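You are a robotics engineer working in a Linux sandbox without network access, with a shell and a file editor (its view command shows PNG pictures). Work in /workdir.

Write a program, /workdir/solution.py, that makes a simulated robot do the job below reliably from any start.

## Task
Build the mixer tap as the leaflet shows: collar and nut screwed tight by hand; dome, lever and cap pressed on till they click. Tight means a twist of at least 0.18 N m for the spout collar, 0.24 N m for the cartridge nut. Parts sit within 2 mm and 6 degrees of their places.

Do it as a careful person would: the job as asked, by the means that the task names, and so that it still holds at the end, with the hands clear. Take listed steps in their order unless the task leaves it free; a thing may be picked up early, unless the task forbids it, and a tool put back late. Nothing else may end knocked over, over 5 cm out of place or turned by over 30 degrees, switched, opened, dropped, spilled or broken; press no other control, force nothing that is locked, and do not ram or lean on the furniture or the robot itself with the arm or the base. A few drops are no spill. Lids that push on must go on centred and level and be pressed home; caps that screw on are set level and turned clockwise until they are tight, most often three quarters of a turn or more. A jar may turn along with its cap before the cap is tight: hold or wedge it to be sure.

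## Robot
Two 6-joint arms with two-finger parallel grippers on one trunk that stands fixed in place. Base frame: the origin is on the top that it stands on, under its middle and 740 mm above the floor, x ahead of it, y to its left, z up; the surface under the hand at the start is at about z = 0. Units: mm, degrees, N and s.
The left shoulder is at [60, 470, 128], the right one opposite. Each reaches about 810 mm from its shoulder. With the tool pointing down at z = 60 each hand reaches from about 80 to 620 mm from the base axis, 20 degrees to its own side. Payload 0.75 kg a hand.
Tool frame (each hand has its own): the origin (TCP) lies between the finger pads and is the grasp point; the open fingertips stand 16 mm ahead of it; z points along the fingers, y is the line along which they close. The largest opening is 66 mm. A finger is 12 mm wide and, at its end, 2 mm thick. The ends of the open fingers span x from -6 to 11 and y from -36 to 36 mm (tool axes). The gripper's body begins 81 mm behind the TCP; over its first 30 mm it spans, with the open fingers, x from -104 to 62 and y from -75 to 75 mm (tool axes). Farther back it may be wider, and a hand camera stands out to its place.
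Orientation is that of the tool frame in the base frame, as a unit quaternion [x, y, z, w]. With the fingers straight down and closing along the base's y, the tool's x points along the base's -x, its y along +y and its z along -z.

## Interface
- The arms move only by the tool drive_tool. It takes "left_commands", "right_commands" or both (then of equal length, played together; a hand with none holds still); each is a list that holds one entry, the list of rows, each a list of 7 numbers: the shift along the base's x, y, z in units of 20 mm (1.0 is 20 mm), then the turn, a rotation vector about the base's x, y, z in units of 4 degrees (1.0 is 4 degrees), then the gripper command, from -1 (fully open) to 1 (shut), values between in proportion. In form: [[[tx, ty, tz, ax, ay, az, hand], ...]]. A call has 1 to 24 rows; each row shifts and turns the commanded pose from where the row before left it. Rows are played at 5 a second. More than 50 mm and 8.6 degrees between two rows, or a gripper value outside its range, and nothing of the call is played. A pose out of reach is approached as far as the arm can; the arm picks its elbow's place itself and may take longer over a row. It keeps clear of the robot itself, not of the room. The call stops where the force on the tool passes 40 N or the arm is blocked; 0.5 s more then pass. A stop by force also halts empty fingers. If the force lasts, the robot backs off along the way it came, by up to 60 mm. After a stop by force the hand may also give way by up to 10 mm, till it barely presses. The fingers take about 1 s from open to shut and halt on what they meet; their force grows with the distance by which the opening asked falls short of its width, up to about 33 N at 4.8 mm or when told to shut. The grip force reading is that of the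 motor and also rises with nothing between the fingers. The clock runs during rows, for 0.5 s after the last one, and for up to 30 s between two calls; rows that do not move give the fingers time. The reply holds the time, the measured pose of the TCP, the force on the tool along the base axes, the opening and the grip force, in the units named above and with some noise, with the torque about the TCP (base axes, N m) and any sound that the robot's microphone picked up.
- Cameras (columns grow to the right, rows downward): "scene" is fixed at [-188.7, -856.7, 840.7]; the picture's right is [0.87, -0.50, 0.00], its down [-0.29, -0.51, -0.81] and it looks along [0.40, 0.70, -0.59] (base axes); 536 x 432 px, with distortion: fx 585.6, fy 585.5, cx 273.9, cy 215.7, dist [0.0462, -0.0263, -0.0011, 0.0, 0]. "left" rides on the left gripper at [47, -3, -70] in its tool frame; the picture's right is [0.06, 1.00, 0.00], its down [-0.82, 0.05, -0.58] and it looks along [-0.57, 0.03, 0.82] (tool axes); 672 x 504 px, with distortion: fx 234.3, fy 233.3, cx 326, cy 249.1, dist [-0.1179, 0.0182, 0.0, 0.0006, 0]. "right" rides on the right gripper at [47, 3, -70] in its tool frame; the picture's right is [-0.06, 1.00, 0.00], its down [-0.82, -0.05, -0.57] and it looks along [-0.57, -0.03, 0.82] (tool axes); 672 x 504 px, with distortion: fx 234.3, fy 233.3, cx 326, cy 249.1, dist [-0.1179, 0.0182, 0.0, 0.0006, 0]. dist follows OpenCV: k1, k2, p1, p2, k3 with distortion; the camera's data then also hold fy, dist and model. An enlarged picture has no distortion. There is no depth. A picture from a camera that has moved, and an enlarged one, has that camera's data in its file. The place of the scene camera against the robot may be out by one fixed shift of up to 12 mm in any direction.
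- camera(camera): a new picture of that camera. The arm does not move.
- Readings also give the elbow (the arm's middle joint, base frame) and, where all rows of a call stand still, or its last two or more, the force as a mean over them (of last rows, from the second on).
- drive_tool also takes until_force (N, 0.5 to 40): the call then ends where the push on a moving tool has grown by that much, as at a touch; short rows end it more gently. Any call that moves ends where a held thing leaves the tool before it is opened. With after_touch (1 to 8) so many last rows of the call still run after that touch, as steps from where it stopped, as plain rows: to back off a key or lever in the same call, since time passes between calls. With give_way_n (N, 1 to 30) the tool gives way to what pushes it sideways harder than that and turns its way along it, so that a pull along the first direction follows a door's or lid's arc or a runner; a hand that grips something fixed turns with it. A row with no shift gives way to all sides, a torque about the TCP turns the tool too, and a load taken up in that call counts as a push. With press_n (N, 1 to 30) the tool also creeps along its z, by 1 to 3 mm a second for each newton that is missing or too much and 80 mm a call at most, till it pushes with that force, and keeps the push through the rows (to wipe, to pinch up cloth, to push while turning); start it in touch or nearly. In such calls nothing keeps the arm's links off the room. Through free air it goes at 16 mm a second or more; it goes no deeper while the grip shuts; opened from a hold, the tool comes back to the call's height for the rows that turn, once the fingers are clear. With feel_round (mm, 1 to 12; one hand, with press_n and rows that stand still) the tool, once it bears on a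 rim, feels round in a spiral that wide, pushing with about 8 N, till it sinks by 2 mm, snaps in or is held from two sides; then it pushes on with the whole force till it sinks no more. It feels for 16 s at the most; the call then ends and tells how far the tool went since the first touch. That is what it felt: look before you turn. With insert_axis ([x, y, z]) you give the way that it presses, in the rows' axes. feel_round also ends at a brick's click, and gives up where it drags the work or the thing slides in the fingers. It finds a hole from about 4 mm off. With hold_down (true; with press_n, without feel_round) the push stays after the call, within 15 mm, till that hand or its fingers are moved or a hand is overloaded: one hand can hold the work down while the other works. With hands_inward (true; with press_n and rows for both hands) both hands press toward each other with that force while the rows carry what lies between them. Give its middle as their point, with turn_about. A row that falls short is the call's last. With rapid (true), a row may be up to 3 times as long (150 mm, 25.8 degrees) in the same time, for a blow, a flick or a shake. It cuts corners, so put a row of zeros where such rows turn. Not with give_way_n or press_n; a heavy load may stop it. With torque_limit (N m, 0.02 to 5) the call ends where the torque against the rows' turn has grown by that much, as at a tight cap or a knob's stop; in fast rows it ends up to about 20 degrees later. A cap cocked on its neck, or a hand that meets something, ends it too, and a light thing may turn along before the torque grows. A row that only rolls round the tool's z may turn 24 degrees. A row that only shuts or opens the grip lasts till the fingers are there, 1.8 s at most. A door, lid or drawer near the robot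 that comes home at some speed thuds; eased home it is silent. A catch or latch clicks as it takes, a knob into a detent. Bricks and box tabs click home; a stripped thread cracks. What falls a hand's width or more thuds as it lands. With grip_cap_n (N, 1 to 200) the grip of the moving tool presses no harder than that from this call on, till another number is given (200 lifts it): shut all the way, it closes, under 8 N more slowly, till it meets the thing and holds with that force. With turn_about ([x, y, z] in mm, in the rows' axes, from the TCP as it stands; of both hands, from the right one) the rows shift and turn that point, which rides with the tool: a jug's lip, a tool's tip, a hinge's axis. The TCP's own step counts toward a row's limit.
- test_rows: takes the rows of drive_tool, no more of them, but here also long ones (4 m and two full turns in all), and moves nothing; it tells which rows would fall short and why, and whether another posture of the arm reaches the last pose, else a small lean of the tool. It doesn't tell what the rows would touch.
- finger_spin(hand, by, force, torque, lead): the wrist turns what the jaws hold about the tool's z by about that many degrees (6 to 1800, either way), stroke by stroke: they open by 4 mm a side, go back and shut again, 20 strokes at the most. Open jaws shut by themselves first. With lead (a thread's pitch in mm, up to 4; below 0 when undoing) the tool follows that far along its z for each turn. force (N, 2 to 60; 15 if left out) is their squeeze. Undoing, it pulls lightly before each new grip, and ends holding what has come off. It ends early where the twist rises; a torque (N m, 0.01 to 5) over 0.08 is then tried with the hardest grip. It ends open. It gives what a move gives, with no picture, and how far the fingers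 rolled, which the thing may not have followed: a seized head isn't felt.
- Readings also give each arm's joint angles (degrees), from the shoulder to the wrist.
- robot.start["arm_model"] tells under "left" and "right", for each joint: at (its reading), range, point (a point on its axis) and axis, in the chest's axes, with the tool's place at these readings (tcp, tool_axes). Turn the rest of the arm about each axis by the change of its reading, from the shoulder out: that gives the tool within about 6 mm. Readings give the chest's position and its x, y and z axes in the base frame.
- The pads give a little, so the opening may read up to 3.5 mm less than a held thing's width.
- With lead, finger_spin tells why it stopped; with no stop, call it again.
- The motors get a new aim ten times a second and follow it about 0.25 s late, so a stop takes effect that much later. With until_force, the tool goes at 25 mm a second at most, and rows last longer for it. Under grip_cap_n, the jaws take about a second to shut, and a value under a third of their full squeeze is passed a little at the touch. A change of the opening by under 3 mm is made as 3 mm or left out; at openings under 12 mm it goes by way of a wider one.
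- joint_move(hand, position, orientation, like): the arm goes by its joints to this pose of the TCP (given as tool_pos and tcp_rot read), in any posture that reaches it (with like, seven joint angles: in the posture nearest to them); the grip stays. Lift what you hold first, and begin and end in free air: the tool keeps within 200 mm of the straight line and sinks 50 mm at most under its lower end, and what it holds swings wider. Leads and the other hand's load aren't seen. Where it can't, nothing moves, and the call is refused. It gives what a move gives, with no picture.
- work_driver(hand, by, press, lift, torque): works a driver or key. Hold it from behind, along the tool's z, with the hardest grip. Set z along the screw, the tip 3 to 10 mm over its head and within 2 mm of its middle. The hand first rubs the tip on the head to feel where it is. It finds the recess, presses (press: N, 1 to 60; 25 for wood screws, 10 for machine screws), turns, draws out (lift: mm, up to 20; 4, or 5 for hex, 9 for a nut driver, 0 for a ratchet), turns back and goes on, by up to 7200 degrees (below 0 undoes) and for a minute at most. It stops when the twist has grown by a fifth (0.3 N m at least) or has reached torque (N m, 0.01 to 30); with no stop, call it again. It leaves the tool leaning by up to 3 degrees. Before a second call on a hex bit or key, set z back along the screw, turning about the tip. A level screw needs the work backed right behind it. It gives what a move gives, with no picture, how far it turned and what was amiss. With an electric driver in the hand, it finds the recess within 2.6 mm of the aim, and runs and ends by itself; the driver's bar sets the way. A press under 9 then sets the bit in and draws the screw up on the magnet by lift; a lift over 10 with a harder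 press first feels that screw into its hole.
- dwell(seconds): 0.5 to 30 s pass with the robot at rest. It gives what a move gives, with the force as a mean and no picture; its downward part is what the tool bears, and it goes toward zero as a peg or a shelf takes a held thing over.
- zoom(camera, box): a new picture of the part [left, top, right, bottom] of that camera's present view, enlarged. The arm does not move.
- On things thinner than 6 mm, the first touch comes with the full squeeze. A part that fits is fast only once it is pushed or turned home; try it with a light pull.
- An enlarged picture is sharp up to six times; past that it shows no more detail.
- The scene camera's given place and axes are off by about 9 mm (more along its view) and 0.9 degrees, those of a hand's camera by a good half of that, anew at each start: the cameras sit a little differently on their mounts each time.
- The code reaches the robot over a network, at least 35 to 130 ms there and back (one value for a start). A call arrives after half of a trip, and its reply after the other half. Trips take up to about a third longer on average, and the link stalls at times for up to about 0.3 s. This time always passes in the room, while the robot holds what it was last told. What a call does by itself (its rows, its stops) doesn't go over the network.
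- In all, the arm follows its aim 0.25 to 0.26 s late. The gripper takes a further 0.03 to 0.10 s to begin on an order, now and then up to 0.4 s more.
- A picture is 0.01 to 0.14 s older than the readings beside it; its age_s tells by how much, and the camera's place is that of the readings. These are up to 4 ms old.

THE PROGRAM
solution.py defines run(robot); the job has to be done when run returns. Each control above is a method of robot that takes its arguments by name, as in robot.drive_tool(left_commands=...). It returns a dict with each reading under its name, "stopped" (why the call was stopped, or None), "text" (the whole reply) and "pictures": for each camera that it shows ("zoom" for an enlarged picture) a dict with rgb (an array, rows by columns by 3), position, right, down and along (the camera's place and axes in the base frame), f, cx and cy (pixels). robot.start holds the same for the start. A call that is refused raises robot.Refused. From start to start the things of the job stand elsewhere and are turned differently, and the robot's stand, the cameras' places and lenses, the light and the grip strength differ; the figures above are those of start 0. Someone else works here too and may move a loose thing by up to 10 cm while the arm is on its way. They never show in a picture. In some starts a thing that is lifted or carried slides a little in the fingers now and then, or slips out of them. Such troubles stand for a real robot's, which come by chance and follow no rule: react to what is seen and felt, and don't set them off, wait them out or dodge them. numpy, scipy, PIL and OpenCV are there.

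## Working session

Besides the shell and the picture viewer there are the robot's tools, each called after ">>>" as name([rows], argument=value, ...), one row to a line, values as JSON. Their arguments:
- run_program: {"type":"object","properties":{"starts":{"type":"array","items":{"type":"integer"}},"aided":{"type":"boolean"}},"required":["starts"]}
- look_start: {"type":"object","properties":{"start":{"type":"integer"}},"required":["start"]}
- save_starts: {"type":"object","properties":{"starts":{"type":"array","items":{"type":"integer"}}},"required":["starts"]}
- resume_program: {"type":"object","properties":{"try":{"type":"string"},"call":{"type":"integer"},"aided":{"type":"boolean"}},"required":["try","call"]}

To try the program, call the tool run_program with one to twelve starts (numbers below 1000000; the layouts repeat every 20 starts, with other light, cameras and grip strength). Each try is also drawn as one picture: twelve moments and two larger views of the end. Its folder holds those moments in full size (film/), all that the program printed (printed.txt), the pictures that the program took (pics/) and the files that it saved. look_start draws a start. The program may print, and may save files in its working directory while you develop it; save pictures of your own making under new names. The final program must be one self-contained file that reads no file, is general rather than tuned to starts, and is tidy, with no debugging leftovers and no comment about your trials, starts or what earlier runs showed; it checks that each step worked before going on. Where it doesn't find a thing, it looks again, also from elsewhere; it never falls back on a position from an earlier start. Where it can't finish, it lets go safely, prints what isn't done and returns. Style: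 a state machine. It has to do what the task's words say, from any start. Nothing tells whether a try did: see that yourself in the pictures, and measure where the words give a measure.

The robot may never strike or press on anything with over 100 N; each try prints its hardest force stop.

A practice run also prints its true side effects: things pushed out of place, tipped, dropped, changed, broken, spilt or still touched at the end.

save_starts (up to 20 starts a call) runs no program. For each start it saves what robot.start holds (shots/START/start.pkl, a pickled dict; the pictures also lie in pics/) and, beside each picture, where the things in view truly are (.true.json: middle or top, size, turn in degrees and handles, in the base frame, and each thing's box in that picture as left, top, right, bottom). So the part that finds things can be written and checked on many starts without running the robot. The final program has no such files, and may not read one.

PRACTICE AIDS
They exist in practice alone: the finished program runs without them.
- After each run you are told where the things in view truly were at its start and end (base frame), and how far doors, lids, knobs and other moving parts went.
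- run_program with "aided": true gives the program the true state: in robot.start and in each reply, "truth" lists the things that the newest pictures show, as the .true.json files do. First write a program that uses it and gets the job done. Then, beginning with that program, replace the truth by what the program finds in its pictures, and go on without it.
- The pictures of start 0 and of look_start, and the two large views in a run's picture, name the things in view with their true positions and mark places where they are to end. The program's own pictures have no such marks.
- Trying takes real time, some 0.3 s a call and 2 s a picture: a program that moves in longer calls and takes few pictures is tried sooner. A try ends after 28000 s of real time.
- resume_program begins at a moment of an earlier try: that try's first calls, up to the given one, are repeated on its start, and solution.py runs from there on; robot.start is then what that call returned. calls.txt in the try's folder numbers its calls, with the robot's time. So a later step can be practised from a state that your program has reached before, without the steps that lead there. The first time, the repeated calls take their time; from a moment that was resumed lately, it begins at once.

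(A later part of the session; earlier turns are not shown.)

```bash
cd /workdir; cat src/a_base.py src/c_chain.py src/d_room.py
```

```text
"""Builds the mixer tap with two soft arms, by sight.

All places are in the tap's frame: the origin is on the table under the column's axis, z is up,
the red and blue dots lie toward -x and the red one toward +y. Units are mm and degrees.
"""
import cv2
import numpy as np
from scipy.ndimage import gaussian_filter1d, maximum_filter1d

X, Y, Z = np.eye(3)


class Setback(Exception):
    """A step did not work out; the state machine decides how to go on."""


# ---------------------------------------------------------------- poses

def unit(v):
    v = np.asarray(v, float)
    return v / (np.linalg.norm(v, axis=-1, keepdims=True) + 1e-12)


def size(v):
    return float(np.linalg.norm(v))


def wrap(angle):
    return (angle + 180.0) % 360.0 - 180.0


def heading(v):
    return float(np.degrees(np.arctan2(v[1], v[0])))


def along(angle):
    return np.array([np.cos(np.radians(angle)), np.sin(np.radians(angle)), 0.0])


def between(a, b):
    return float(np.degrees(np.arccos(np.clip(unit(a) @ unit(b), -1, 1))))


def rot(vector):
    return cv2.Rodrigues(np.radians(np.asarray(vector, float)))[0]


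def rotvec(R):
    skew = np.array([R[2, 1] - R[1, 2], R[0, 2] - R[2, 0], R[1, 0] - R[0, 1]]) / 2
    if np.trace(R) < -0.99:
        return np.degrees(cv2.Rodrigues(np.ascontiguousarray(R))[0].ravel())
    return unit(skew) * np.degrees(np.arctan2(size(skew), (np.trace(R) - 1) / 2))


def squared_up(M):
    u, _, vt = np.linalg.svd(M)
    return u @ vt


def quaternion_matrix(quaternion):
    v, w = np.array(quaternion[:3], float), quaternion[3]
    return rot(unit(v) * 2 * np.degrees(np.arctan2(size(v), w)))


def pose(place=(0, 0, 0), R=np.eye(3)):
    T = np.eye(4)
    T[:3, :3], T[:3, 3] = R, place
    return T


def inverse(T):
    return pose(-T[:3, :3].T @ T[:3, 3], T[:3, :3].T)


def carry(T, points):
    return np.asarray(points, float) @ T[:3, :3].T + T[:3, 3]


def gap(goal, now):
    """The shift and the turn that take one pose to another."""
    return np.r_[goal[:3, 3] - now[:3, 3], rotvec(goal[:3, :3] @ now[:3, :3].T)]


def moved(T, step):
    return pose(T[:3, 3] + step[:3], rot(step[3:]) @ T[:3, :3])


def shifted(T, shift):
    return pose(T[:3, 3] + shift, T[:3, :3])


def raised(T, height):
    return shifted(T, height * Z)


def turned(T, vector, about):
    R = rot(vector)
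    return pose(about + R @ (T[:3, 3] - about), R @ T[:3, :3])


def hand_axes(yaw, lean):
    """Tool axes with level jaws, the fingers leaning from straight down toward the heading yaw."""
    return rot(yaw * Z) @ rot(-lean * Y) @ np.diag([-1.0, 1.0, -1.0])


def solve(A, b, prior):
    """Least squares, with each unknown drawn toward zero by its prior weight."""
    return np.linalg.solve(A.T @ A + np.diag(np.square(prior) * np.ones(A.shape[1])), A.T @ b)


def linearised(function, x):
    """A function's values at x, and their slopes."""
    now = function(x)
    return now, np.stack([(function(x + 1e-3 * e) - now) * 1e3 for e in np.eye(len(x))], 1)


def descend(misses, prior, softness):
    """Finds the unknowns that make the misses small; misses beyond the softness count for less."""
    x = np.zeros(len(prior))
    for soft in softness:
        now, slopes = linearised(misses, x)
        weight = 1 / np.sqrt(1 + (now / soft) ** 2)
        x = solve(slopes * weight[:, None], (slopes @ x - now) * weight, prior)
    return x


# ---------------------------------------------------------------- pictures

class View:
    """One picture, with its camera's lens and best known pose."""

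    def __init__(self, picture, T):
        self.rgb = np.ascontiguousarray(picture["rgb"])
        self.grey = cv2.cvtColor(self.rgb, cv2.COLOR_RGB2GRAY).astype(np.float32)
        self.tones = np.log(self.rgb.astype(np.float32) + 30)
        self.f = np.array([picture["f"], picture.get("fy", picture["f"])])
        self.c = np.array([picture["cx"], picture["cy"]]) - 0.5
        self.dist = np.array(picture.get("dist", np.zeros(5)), float)
        self.T = T
        self.free = np.ones(self.grey.shape, np.uint8)
        self.arm = self.q = None

    @property
    def eye(self):
        return self.T[:3, 3]

    def _bend(self, x, y):
        k1, k2, p1, p2, k3 = self.dist
        r2 = x * x + y * y
        return (1 + r2 * (k1 + r2 * (k2 + r2 * k3)),
                2 * p1 * x * y + p2 * (r2 + 2 * x * x), p1 * (r2 + 2 * y * y) + 2 * p2 * x * y)

    def pixels(self, points, T=None):
        T = self.T if T is None else T
        P = (np.asarray(points, float) - T[:3, 3]) @ T[:3, :3]
        depth = np.maximum(P[..., 2], 0.2 * np.hypot(P[..., 0], P[..., 1]) + 1e-6)
        x, y = P[..., 0] / depth, P[..., 1] / depth
        gain, dx, dy = self._bend(x, y)
        return np.stack([x * gain + dx, y * gain + dy], -1) * self.f + self.c

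    def rays(self, pixels):
        seen = (np.asarray(pixels, float) - self.c) / self.f
        x, y = seen[..., 0], seen[..., 1]
        for _ in range(25):
            gain, dx, dy = self._bend(x, y)
            x, y = (seen[..., 0] - dx) / gain, (seen[..., 1] - dy) / gain
        return unit(np.stack([x, y, np.ones_like(x)], -1) @ self.T[:3, :3].T)

    def on_level(self, pixels, height):
        rays = self.rays(pixels)
        return self.eye + rays * ((height - self.eye[2]) / rays[..., 2])[..., None]

    def read(self, image, pixels, how=cv2.INTER_LINEAR):
        uv = np.asarray(pixels, np.float32)
        grid = uv if uv.ndim == 3 else uv.reshape(1, -1, 2)
        out = cv2.remap(image, np.ascontiguousarray(grid), None, how)
        return out.reshape(uv.shape[:-1] + image.shape[2:])

    def shows(self, pixels):
        """Whether these pixels lie in the picture and clear of the fingers."""
        return self.read(self.free, pixels, cv2.INTER_NEAREST) > 0


def level_grid(x0, x1, y0, y1, height, step):
    x, y = np.meshgrid(np.arange(x0, x1 + 1e-6, step), np.arange(y0, y1 + 1e-6, step), indexing="ij")
    return np.stack([x, y, np.full_like(x, height)], -1)


def blur(image, sigma):
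    return cv2.GaussianBlur(np.asarray(image, np.float32), (0, 0), sigma)


def summit(score):
    """Where a score map peaks, to a fraction of a cell; None if that is on its border."""
    i, j = np.unravel_index(score.argmax(), score.shape)
    if not (0 < i < score.shape[0] - 1 and 0 < j < score.shape[1] - 1):
        return None
    row, column = score[i - 1:i + 2, j], score[i, j - 1:j + 2]
    return np.array([i, j]) + [(s[0] - s[2]) / (2 * (s[0] - 2 * s[1] + s[2]) - 1e-9) for s in (row, column)]


# ---------------------------------------------------------------- kinematics

JOINTS = [0, 1, 3, 4, 5, 6]
REACH = 586.0


def camera_pose(picture):
    return pose(picture["position"], squared_up(np.c_[picture["right"], picture["down"], picture["along"]]))


class Chain:
    """An arm's kinematics, as its motors read them."""

    def __init__(self, start, hand):
        model, chest = start["arm_model"][hand], np.array(start["chest position"])
        self.zero = np.array(model["at"])[JOINTS]
        self.limits = np.array(model["range"])[JOINTS]
        self.points = np.array(model["point"])[JOINTS] + chest
        self.axes = unit(np.array(model["axis"])[JOINTS])
        self.home = pose(model["tcp"] + chest, squared_up(np.transpose(model["tool_axes"])))

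    def frames(self, q):
        """The tool's pose, and a point on each joint's axis with that axis."""
        R, t = np.eye(3), np.zeros(3)
        points, axes = np.empty((6, 3)), np.empty((6, 3))
        for k, vector in enumerate(self.axes * (q - self.zero)[:, None]):
            points[k], axes[k] = R @ self.points[k] + t, R @ self.axes[k]
            R = R @ rot(vector)
            t = points[k] - R @ self.points[k]
        return pose(t, R) @ self.home, points, axes

    def tool(self, q):
        return self.frames(q)[0]

    def slopes(self, q, point=np.zeros(3)):
        """The tool's pose, and how a degree of each joint shifts a point of the tool and turns it."""
        T, points, axes = self.frames(q)
        return T, np.vstack([np.radians(np.cross(axes, carry(T, point) - points)).T, axes.T])

    def joints(self, goal, near):
        """The joint angles for a pose, found from nearby ones; None if there are none."""
        q = np.array(near, float)
        for _ in range(30):
            T, slopes = self.slopes(q)
            miss = gap(goal, T)
            if size(miss) < 1e-3:
                return q
            step = solve(slopes, miss, 0.01)
            q += step * min(1.0, 25 / np.abs(step).max())
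        return None

    def stretch(self, T):
        """How far the wrist is from the shoulder."""
        return size(T[:3, 3] - size(self.home[:3, 3] - self.points[4]) * T[:3, 2] - self.points[1])

    def weight(self, q):
        """The torque that the arm's own weight puts on each joint."""
        T, points, axes = self.frames(q)
        middles = (points[1] + points[2]) / 2, (points[2] + points[4]) / 2, T[:3, 3] - 120 * T[:3, 2]
        return sum((np.cross(middle - points, -newtons * Z) * axes).sum(1) * (np.arange(6) < carried) / 1000
                   for middle, newtons, carried in zip(middles, (5.0, 5.0, 5.0), (2, 3, 6)))


# ---------------------------------------------------------------- keeping clear of things

OPEN = 66.0
BOARD_TOP = 12.0
BOARD_HALF = np.array([160.0, 400.0])
COLUMN_TOP = 163.0


class Solid:
    """A box or a cylinder along its own z."""

    def __init__(self, T, half, is_round):
        self.T, self.half, self.is_round = T, np.array(half, float), is_round

    def placed(self, T):
        return Solid(T @ self.T, self.half, self.is_round)

    def distance(self, points):
        p = np.abs((points - self.T[:3, 3]) @ self.T[:3, :3])
        if self.is_round:
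            p = np.stack([np.hypot(p[..., 0], p[..., 1]), p[..., 2]], -1)
        p = p - self.half
        return np.linalg.norm(np.maximum(p, 0), axis=-1) + np.minimum(p.max(-1), 0)

    def lines(self, eye):
        """The ends of the straight edges: a box's twelve, or a cylinder's outline from an eye."""
        if self.is_round:
            seen = carry(inverse(self.T), eye)
            angle = np.degrees(np.arccos(min(1.0, self.half[0] / size(seen[:2]))))
            ends = [[self.half[0] * along(heading(seen) + side * angle) + end * self.half[1] * Z for end in (-1, 1)]
                    for side in (-1, 1)]
        else:
            ends = [[np.roll([end, a, b], k) * self.half for end in (-1, 1)]
                    for k in range(3) for a in (-1, 1) for b in (-1, 1)]
        return carry(self.T, ends)

    def skin(self, step=12.0):
        """Points spread over the surface."""
        spans = [np.linspace(-h, h, int(2 * h / step) + 2) for h in self.half]
        if self.is_round:
            angles = np.linspace(0, 360, int(6.3 * self.half[0] / step) + 6, endpoint=False)
            points = [self.half[0] * along(a) + z * Z for a in angles for z in spans[1]]
        else:
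            points = np.stack(np.meshgrid(*spans), -1).reshape(-1, 3)
            points = points[(np.abs(points) == self.half).any(1)]
        return carry(self.T, points)


def box(low, high):
    return Solid(pose(np.add(low, high) / 2), np.subtract(high, low) / 2, False)


def drum(radius, bottom, top):
    return Solid(pose((bottom + top) / 2 * Z), [radius, (top - bottom) / 2], True)


def upright_to(axis):
    """The least turn that takes z to this axis."""
    return rot(unit(np.cross(Z, axis) + 1e-9 * X) * between(Z, axis))


def rod(radius, a, b):
    run = np.subtract(b, a)
    return Solid(pose(np.add(a, b) / 2, upright_to(run)), [radius, size(run) / 2], True)


def clearance(points, solids):
    return min((solid.distance(points).min() for solid in solids), default=np.inf)


def finger_section(z, opening):
    """A finger's span in x and y of the tool, at a depth z."""
    back = np.minimum(17.0 - z, 62.0)
    return (-1.5 - 0.39 * back, 8.5 + 0.35 * back,
            opening / 2 + 0.08 * back, opening / 2 + 3.0 + 0.40 * back)


HAND_BODY = [box([-30, -75, -125], [30, 75, -81]), box([35, -12, -95], [62, 12, -62]),
             box([-104, -28, -150], [-30, 28, -90]), box([-30, -35, -230], [30, 35, -125])]
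BODY_POINTS = np.concatenate([solid.skin(22.0) for solid in HAND_BODY])


def hand_points(opening):
    points = []
    for z in (17, 9, 0, -10, -20, -32, -45, -62):
        x0, x1, y0, y1 = finger_section(z, opening)
        points += [[x, side * y, z] for x in (x0, (x0 + x1) / 2, x1) for y in (y0, y1) for side in (-1, 1)]
    return np.vstack([points, BODY_POINTS])


def clear_of_fingers(view, tool, opening, margin):
    """The mask of the pixels that the camera's own hand does not cover."""
    height, width = view.grey.shape
    pixels = np.stack(np.meshgrid(np.arange(1.5, width, 4), np.arange(1.5, height, 4)), -1)
    rays, eye = view.rays(pixels) @ tool[:3, :3], carry(inverse(tool), view.eye)
    covered = rays[..., 2] < 0.16
    for z in np.arange(17.0 + margin, eye[2] + 4, -1.5):
        x, y = np.moveaxis(eye[:2] + rays[..., :2] * (z - eye[2]) / np.maximum(rays[..., 2:], 0.16), -1, 0)
        x0, x1, y0, y1 = finger_section(min(z, 17.0), opening)
        covered |= (x > x0 - margin) & (x < x1 + margin) & (np.abs(y) > y0 - margin) & (np.abs(y) < y1 + margin)
    free = cv2.resize((~covered).astype(np.uint8), (width, height), interpolation=cv2.INTER_NEAREST)
    return cv2.erode(free, np.ones((5, 5)), borderValue=0)
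```

```bash
cd /workdir; cat src/e_arm.py src/f_survey.py
```

```text
# ---------------------------------------------------------------- one arm

ROW_UNITS = np.array([20.0, 20.0, 20.0, 4.0, 4.0, 4.0])
STIFFNESS = np.array([0.75, 4.6, 4.0, 0.17, 0.65, 0.18])    # N m a degree
FRICTION = np.array([0.20, 0.70, 0.33, 0.18, 0.20, 0.15])   # degrees that a moving joint trails by
PAD = np.array([3.3, 0.0, 12.0])                            # the middle of the grip, in the tool's frame
WORK_PLACE = np.array([370.0, -30.0, 0.0])                  # in the base frame: where to look first


class Rig:
    """The robot with its newest readings, and the things round it."""

    def __init__(self, robot):
        self.robot, self.start, self.reading = robot, robot.start, robot.start
        self.parts = leaflet_parts()
        self.slab = Slab()
        self.solids = {"table": [box([-900, -900, -100], [900, 900, 0])]}
        self.arms = [Arm(self, "left"), Arm(self, "right")]

    def call(self, name, **arguments):
        try:
            reply = getattr(self.robot, name)(**arguments)
        except self.robot.Refused as refusal:
            raise Setback(f"{name} was refused: {refusal}")
        if "left_tool_pos" in reply:
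            self.reading = reply
        return reply

    def obstacles(self, skip=()):
        return [solid for name, solids in self.solids.items() if name not in skip for solid in solids]


def eased(count):
    """Shares of a way, one a row, that start and end gently."""
    return (1 - np.cos(np.linspace(0, np.pi, max(2, int(np.ceil(1.4 * count)) + 1) + 1)[1:])) / 2


class Arm:
    """Moves a hand to true poses: it knows the errors of its readings, and how its joints give."""

    def __init__(self, rig, hand):
        self.rig, self.hand, self.chain = rig, hand, Chain(rig.start, hand)
        self.given_mount = inverse(self.chain.tool(self.q)) @ camera_pose(rig.start["pictures"][hand])
        self.mount, self.offsets, self.base = self.given_mount, np.zeros(6), pose(-WORK_PLACE)
        self.sightings = []
        self.aim = None
        self.trim = np.array([0.0, -0.25, 0.3, 0.0, 0.0, 0.0])
        self.way = np.zeros(6)
        self.jaws = OPEN
        self.cargo = np.zeros((0, 3))
        self.burden = (np.zeros(3), 0.0)

    # what the arm knows of itself

    def reads(self, name):
        return np.array(self.rig.reading[f"{self.hand}_{name}"], float)

    @property
    def other(self):
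        return next(arm for arm in self.rig.arms if arm is not self)

    @property
    def q(self):
        q = self.reads("joint angles")[JOINTS]
        T, slopes = self.chain.slopes(q)
        return q + solve(slopes[:3], self.reads("tool_pos") - T[:3, 3], 3.0)

    @property
    def tool(self):
        return self.tool_at(self.q)

    @property
    def shoulder(self):
        return carry(self.base, self.chain.points[1])

    def tool_at(self, q):
        return self.base @ self.chain.tool(q + self.offsets)

    def slopes(self, q, point=np.zeros(3)):
        slopes = self.chain.slopes(q + self.offsets, point)[1]
        return np.vstack([self.base[:3, :3] @ slopes[:3], self.base[:3, :3] @ slopes[3:]])

    def posture(self, T, near=None):
        """The joint angles for a true pose; None unless the arm reaches it with ease."""
        T = inverse(self.base) @ T
        if not 220 < self.chain.stretch(T) < REACH - 2:
            return None
        if near is None:
            near = np.array([-heading(T[:3, 3] - 200 * T[:3, 2] - self.chain.points[1]), 15, 80, 0, 60, 0])
        q = self.chain.joints(T, near + self.offsets)
        if q is None:
            return None
        q = wrap(q + [0, 0, 0, 180, -2 * q[4], 180] if q[4] < 0 else q) - self.offsets
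        inside = (q > self.chain.limits[:, 0] + 6).all() and (q < self.chain.limits[:, 1] - 6).all()
        at_ease = q[4] > 18 and abs(q[3]) < 115 and self.chain.stretch(self.chain.tool(q)) < REACH + 5
        return q if inside and at_ease else None

    def calibrate(self):
        """Fits the joints' offsets, the arm's stand and the camera's mount to the slab's sightings."""
        def parts(x):
            return x[:6], moved(pose(-WORK_PLACE), x[6:12]), moved(self.given_mount, x[12:])

        def misses(x):
            offsets, base, mount = parts(x)
            errors = [base @ self.chain.tool(q + offsets) @ mount @ inverse(seen) for q, seen in self.sightings]
            return np.ravel([np.r_[carry(E, SLAB_TOP * Z) - SLAB_TOP * Z, 4 * rotvec(E[:3, :3])] for E in errors]) / 0.2

        spread = np.array([2, 2, 2, 3, 3, 3, 200, 200, 5, 0.5, 0.5, 30, 8, 8, 8, 0.5, 0.5, 0.5])
        x = descend(misses, 1 / spread, (np.inf, np.inf, 10, 4, 4))
        self.offsets, self.base, self.mount = parts(x)
        return np.median(np.abs(misses(x))) * 0.2

    def solids(self):
        """The room that this arm takes up."""
        T, points, _ = self.chain.frames(self.q + self.offsets)
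        points = carry(self.base, points)
        hand = HAND_BODY + [box([-28, -60, -81], [32, 60, -30]), box([-15, -48, -30], [22, 48, 18])]
        return ([solid.placed(self.base @ T) for solid in hand]
                + [rod(45, points[a], points[b]) for a, b in ((0, 1), (1, 2), (2, 4))])

    def outline(self, q, opening=None):
        """Points on the hand, on what it carries and on the forearm."""
        T, points, _ = self.chain.frames(q + self.offsets)
        forearm = points[2] + np.outer(np.linspace(0, 1, 6), points[4] - points[2])
        hand = np.vstack([hand_points(self.jaws if opening is None else opening), self.cargo])
        return carry(self.base, np.vstack([carry(T, hand)] + [forearm + 30 * d for d in (X, -X, Y, -Y, -Z)]))

    # moving

    def take_command(self):
        """Sets the commanded pose to a known one, in free air."""
        place, turn = self.reads("tool_pos") + 12 * Z, self.reads("tcp_rot")
        self.rig.call("joint_move", hand=self.hand, position=place.tolist(), orientation=turn.tolist(),
                      like=self.reads("joint angles").tolist())
        self.aim = pose(place, quaternion_matrix(turn))

    def give(self, q, point, wrench):
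        """How far each joint yields when a point of the tool exerts a force and a torque."""
        slopes = self.slopes(q, point)
        return (np.degrees(slopes[:3]).T @ wrench[:3] / 1000 + slopes[3:].T @ wrench[3:]) / STIFFNESS

    def command(self, q):
        """The joint angles to ask for, so that the joints come to rest at q."""
        return (q - self.chain.weight(q) / STIFFNESS + self.trim + FRICTION * self.way
                + self.give(q, self.burden[0], np.r_[0, 0, self.burden[1], 0, 0, 0]))

    def send(self, commands, rest=0, **options):
        """Plays commanded joint angles, one a row, and then rests for some rows."""
        grip, rows = 1 - 2 * self.jaws / OPEN, []
        for command in commands:
            step = gap(self.chain.tool(command), self.aim)
            pieces = int(max(size(step[:3]) / 48, size(step[3:]) / 8.4)) + 1
            rows += [[*(step / ROW_UNITS / pieces).tolist(), grip]] * pieces
            self.aim = moved(self.aim, step)
        rows += [[0.0] * 6 + [grip]] * rest
        for first in range(0, len(rows), 24):
            reply = self.rig.call("drive_tool", **{self.hand + "_commands": [rows[first:first + 24]]}, **options)
            if reply["stopped"]:
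                self.aim = pose(self.reads("tool_pos"), quaternion_matrix(self.reads("tcp_rot")))
                raise Setback(f"the {self.hand} arm stopped: {reply['stopped']}")

    def follow(self, postures, rest=2, push=None, learn=True, **options):
        """Goes through these joint angles, one a row, making up for sag and friction.

        push is a point of the tool, and for each row the force and torque that it is to exert.
        """
        start = before = self.q
        commands = []
        for k, q in enumerate(postures):
            self.way, before = np.where(np.abs(q - before) > 0.004, np.sign(q - before), self.way), q
            commands.append(self.command(q) + (self.give(q, push[0], push[1][k]) if push else 0))
        self.send(commands, rest, **options)
        if learn and not push:
            self.trim += np.clip(0.4 * (postures[-1] - self.q), -0.15, 0.15) * (np.abs(postures[-1] - start) > 0.02)

    def line(self, start, goal, step, near):
        """The joint angles along a straight way, about step mm apart; None if the arm can't keep to it."""
        way, postures = gap(goal, start), []
        for share in eased(max(size(way[:3]), 4 * size(way[3:])) / step):
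            near = self.posture(moved(start, share * way), near)
            if near is None:
                return None
            postures.append(near)
        return postures

    def glide(self, goal, step=8.0, **how):
        postures = self.line(self.tool, goal, step, self.q)
        if postures is None:
            raise Setback(f"the {self.hand} arm can't reach along its way")
        self.follow(postures, **how)

    def _lifted(self, q, height):
        """A posture this much higher, drawn in toward the shoulder as far as needed."""
        T = raised(self.tool_at(q), height)
        inward = unit((self.shoulder - T[:3, 3]) * [1, 1, 0])
        postures = (self.posture(shifted(T, back * inward), q) for back in range(0, int(height) + 1, 15))
        return next((found for found in postures if found is not None), None)

    def _leg(self, a, b, step):
        way = gap(self.tool_at(b), self.tool_at(a))
        length = max(size(way[:3]), 5 * size(way[3:]), 4 * np.abs(b - a).max())
        return [a + share * (b - a) for share in eased(length / step)]

    def route(self, goal, skip=(), margin=14.0):
        """The corners of a way to a posture that keeps clear of everything; None if there is none."""
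        solids, start = self.rig.obstacles(skip) + self.other.solids(), self.q
        tight = [np.array([min(margin, solid.distance(self.outline(q)).min() - 2) for solid in solids])
                 for q in (start, goal)]

        def is_clear(a, b):
            for q in self._leg(a, b, 14):
                near = [size(self.tool_at(q)[:3, 3] - self.tool_at(end)[:3, 3]) / 5 for end in (start, goal)]
                points, needs = self.outline(q), np.minimum(np.minimum(tight[0] + near[0], tight[1] + near[1]), margin)
                if any(solid.distance(points).min() < need for solid, need in zip(solids, needs)):
                    return False
            return True

        heights = [self.tool_at(q)[2, 3] for q in (start, goal)]
        for level in (-np.inf, max(heights), 130, 180, 230, 280, 330):
            corners = [self._lifted(q, level - z) if level > z + 5 else q for q, z in zip((start, goal), heights)]
            if all(corner is not None for corner in corners):
                corners = [start, *corners, goal]
                legs = [(a, b) for a, b in zip(corners, corners[1:]) if a is not b]
                if all(is_clear(a, b) for a, b in legs):
                    return legs
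        return None

    def travel(self, goal, skip=(), step=34.0, rest=2):
        legs = self.route(goal, skip)
        if legs is None:
            raise Setback(f"the {self.hand} arm finds no free way")
        self.follow([q for a, b in legs for q in self._leg(a, b, step)], rest, learn=False)

    def settle(self, goal, point=PAD, within=0.8, height=2.0, tries=5):
        """Nudges a point of the tool onto its place, moving as few of the sticky joints as it can."""
        weights = np.array([1, 1, within / height, within, within, within / 1.5])
        for _ in range(tries):
            q, now = self.q, self.tool
            miss = np.r_[carry(goal, point) - carry(now, point), gap(goal, now)[3:]] * weights
            if size(miss[:2]) < within and size(miss[2:]) < within:
                return True
            slopes, free = self.slopes(q, point) * weights[:, None], np.ones(6)
            for joint in (5, 3, 4, 2, 1, 0):
                free[joint] = 0
                free[joint] = size(slopes @ solve(slopes * free, miss, 0.05) - miss) > 0.65 * within
            step = solve(slopes * free, miss, 0.05)
            self.follow([q + step / 2, q + step], rest=4)
        return False

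    def set_jaws(self, opening, rest=7, **options):
        self.jaws = opening
        self.send([], rest, **options)

    # seeing

    def _view(self, picture):
        q = self.chain.joints(camera_pose(picture) @ inverse(self.given_mount), self.q)
        view = View(picture, self.tool_at(q) @ self.mount)
        view.q, view.arm = q, self
        view.free = clear_of_fingers(view, self.tool_at(q), float(self.reads("opening")), 1.0)
        return view

    def picture(self):
        return self._view(self.rig.call("camera", camera=self.hand)["pictures"][self.hand])

    def close_up(self, points):
        """An enlarged picture of these points."""
        lens = View(self.rig.start["pictures"][self.hand], self.tool @ self.mount)
        pixels, full = lens.pixels(points), np.array(lens.grey.shape[::-1])
        extent = full * np.clip(((pixels.max(0) - pixels.min(0)) / full).max(), 1 / 6, 1)
        corner = np.clip((pixels.max(0) + pixels.min(0) - extent) / 2, 0, full - extent)
        frame = np.r_[corner, corner + extent].astype(int).tolist()
        return self._view(self.rig.call("zoom", camera=self.hand, box=frame)["pictures"]["zoom"])

    def facing(self, target, distance, yaw, lean, roll=0.0, aside=12.0):
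        """The tool's pose that has a target in clear view, just past the fingertips."""
        R = hand_axes(yaw, lean) @ rot(roll * Z)
        return pose(target - R @ (self.mount[:3, 3] + distance * rot(-aside * Y) @ Z), R)


# ---------------------------------------------------------------- finding the tap and calibrating on it

SURVEY = [(0, 30, 0, 330), (45, 40, 25, 300), (-35, 45, -20, 290),
          (-45, 10, 30, 260), (10, 5, -35, 290), (55, 12, -10, 250)]    # yaw, lean, roll, distance


def bearing(arm, place):
    return heading(place - arm.shoulder)


def rest_posture(arm):
    """Up near the shoulder, out of the other arm's way."""
    yaw = 0.55 * bearing(arm, np.zeros(3))
    return arm.posture(pose(arm.shoulder * [1, 1, 0] + 270 * along(yaw) + 250 * Z, hand_axes(yaw, 10)))


def park(arm):
    goal = rest_posture(arm)
    if np.abs(goal - arm.q).max() > 8:
        arm.travel(goal, rest=0)


def survey_views(arm, target):
    """Pictures of a place from well above it, with the wrist turned this way and that."""
    views, inward = [], -np.sign(bearing(arm, target))
    for yaw, lean, roll, distance in SURVEY:
        for ease in range(0, 30, 5):
            T = arm.facing(target, distance, bearing(arm, target) + inward * yaw * (1 - ease / 60), lean + ease, roll)
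            q = arm.posture(raised(T, max(0, 215 - T[2, 3])))
            if q is not None and arm.route(q) is not None:
                arm.travel(q, rest=5)
                views.append(arm.picture())
                break
    return views


def survey(rig):
    """Finds the tap, and learns where each hand and its camera truly are."""
    rig.solids["unseen"] = [box([-200, -450, 0], [200, 450, 110]), box([-120, -150, 0], [120, 150, 175]),
                            box([210, -450, 0], [600, 450, 290])]
    views = []
    for arm in rig.arms:
        arm.take_command()
    for target in ([0, 0, SLAB_TOP], [-60, 110, SLAB_TOP], [-60, -110, SLAB_TOP]):
        for arm in rig.arms:
            park(arm.other)
            views += survey_views(arm, np.array(target))
        if calibrate_on_slab(rig, views):
            del rig.solids["unseen"]
            rig.solids["board"] = [box([*-BOARD_HALF, 0], [*BOARD_HALF, BOARD_TOP])]
            rig.solids["slab"] = [box([*-SLAB_HALF, 0], [*SLAB_HALF, SLAB_TOP])]
            rig.solids["column"] = [drum(26, SLAB_TOP, 90), drum(22.5, 90, COLUMN_TOP)]
            return views
    raise Setback("the tap body was not found")


def calibrate_on_slab(rig, views):
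    for arm in rig.arms:
        own = [view for view in views if view.arm is arm]
        lit = blur(np.sort([view.grey for view in own], 0)[-2], 1) > 75 if len(own) > 1 else False
        for view in own:
            view.T = arm.tool_at(view.q) @ arm.mount
            view.free = cv2.erode(np.uint8(lit), np.ones((7, 7)), borderValue=0)
    if not rig.slab.learn(views):
        return False
    for arm in rig.arms:
        for _ in range(2):
            own = [view for view in views if view.arm is arm]
            arm.sightings = [(view.q, view.T) for view in own if rig.slab.locate(view, 24) is not None]
            if len(arm.sightings) < 2 or arm.calibrate() > 0.5:
                return False
            for view in own:
                view.T = arm.tool_at(view.q) @ arm.mount
                view.free = clear_of_fingers(view, arm.tool_at(view.q), OPEN, 1.0)
    return all(len(arm.sightings) >= 5 for arm in rig.arms)
```

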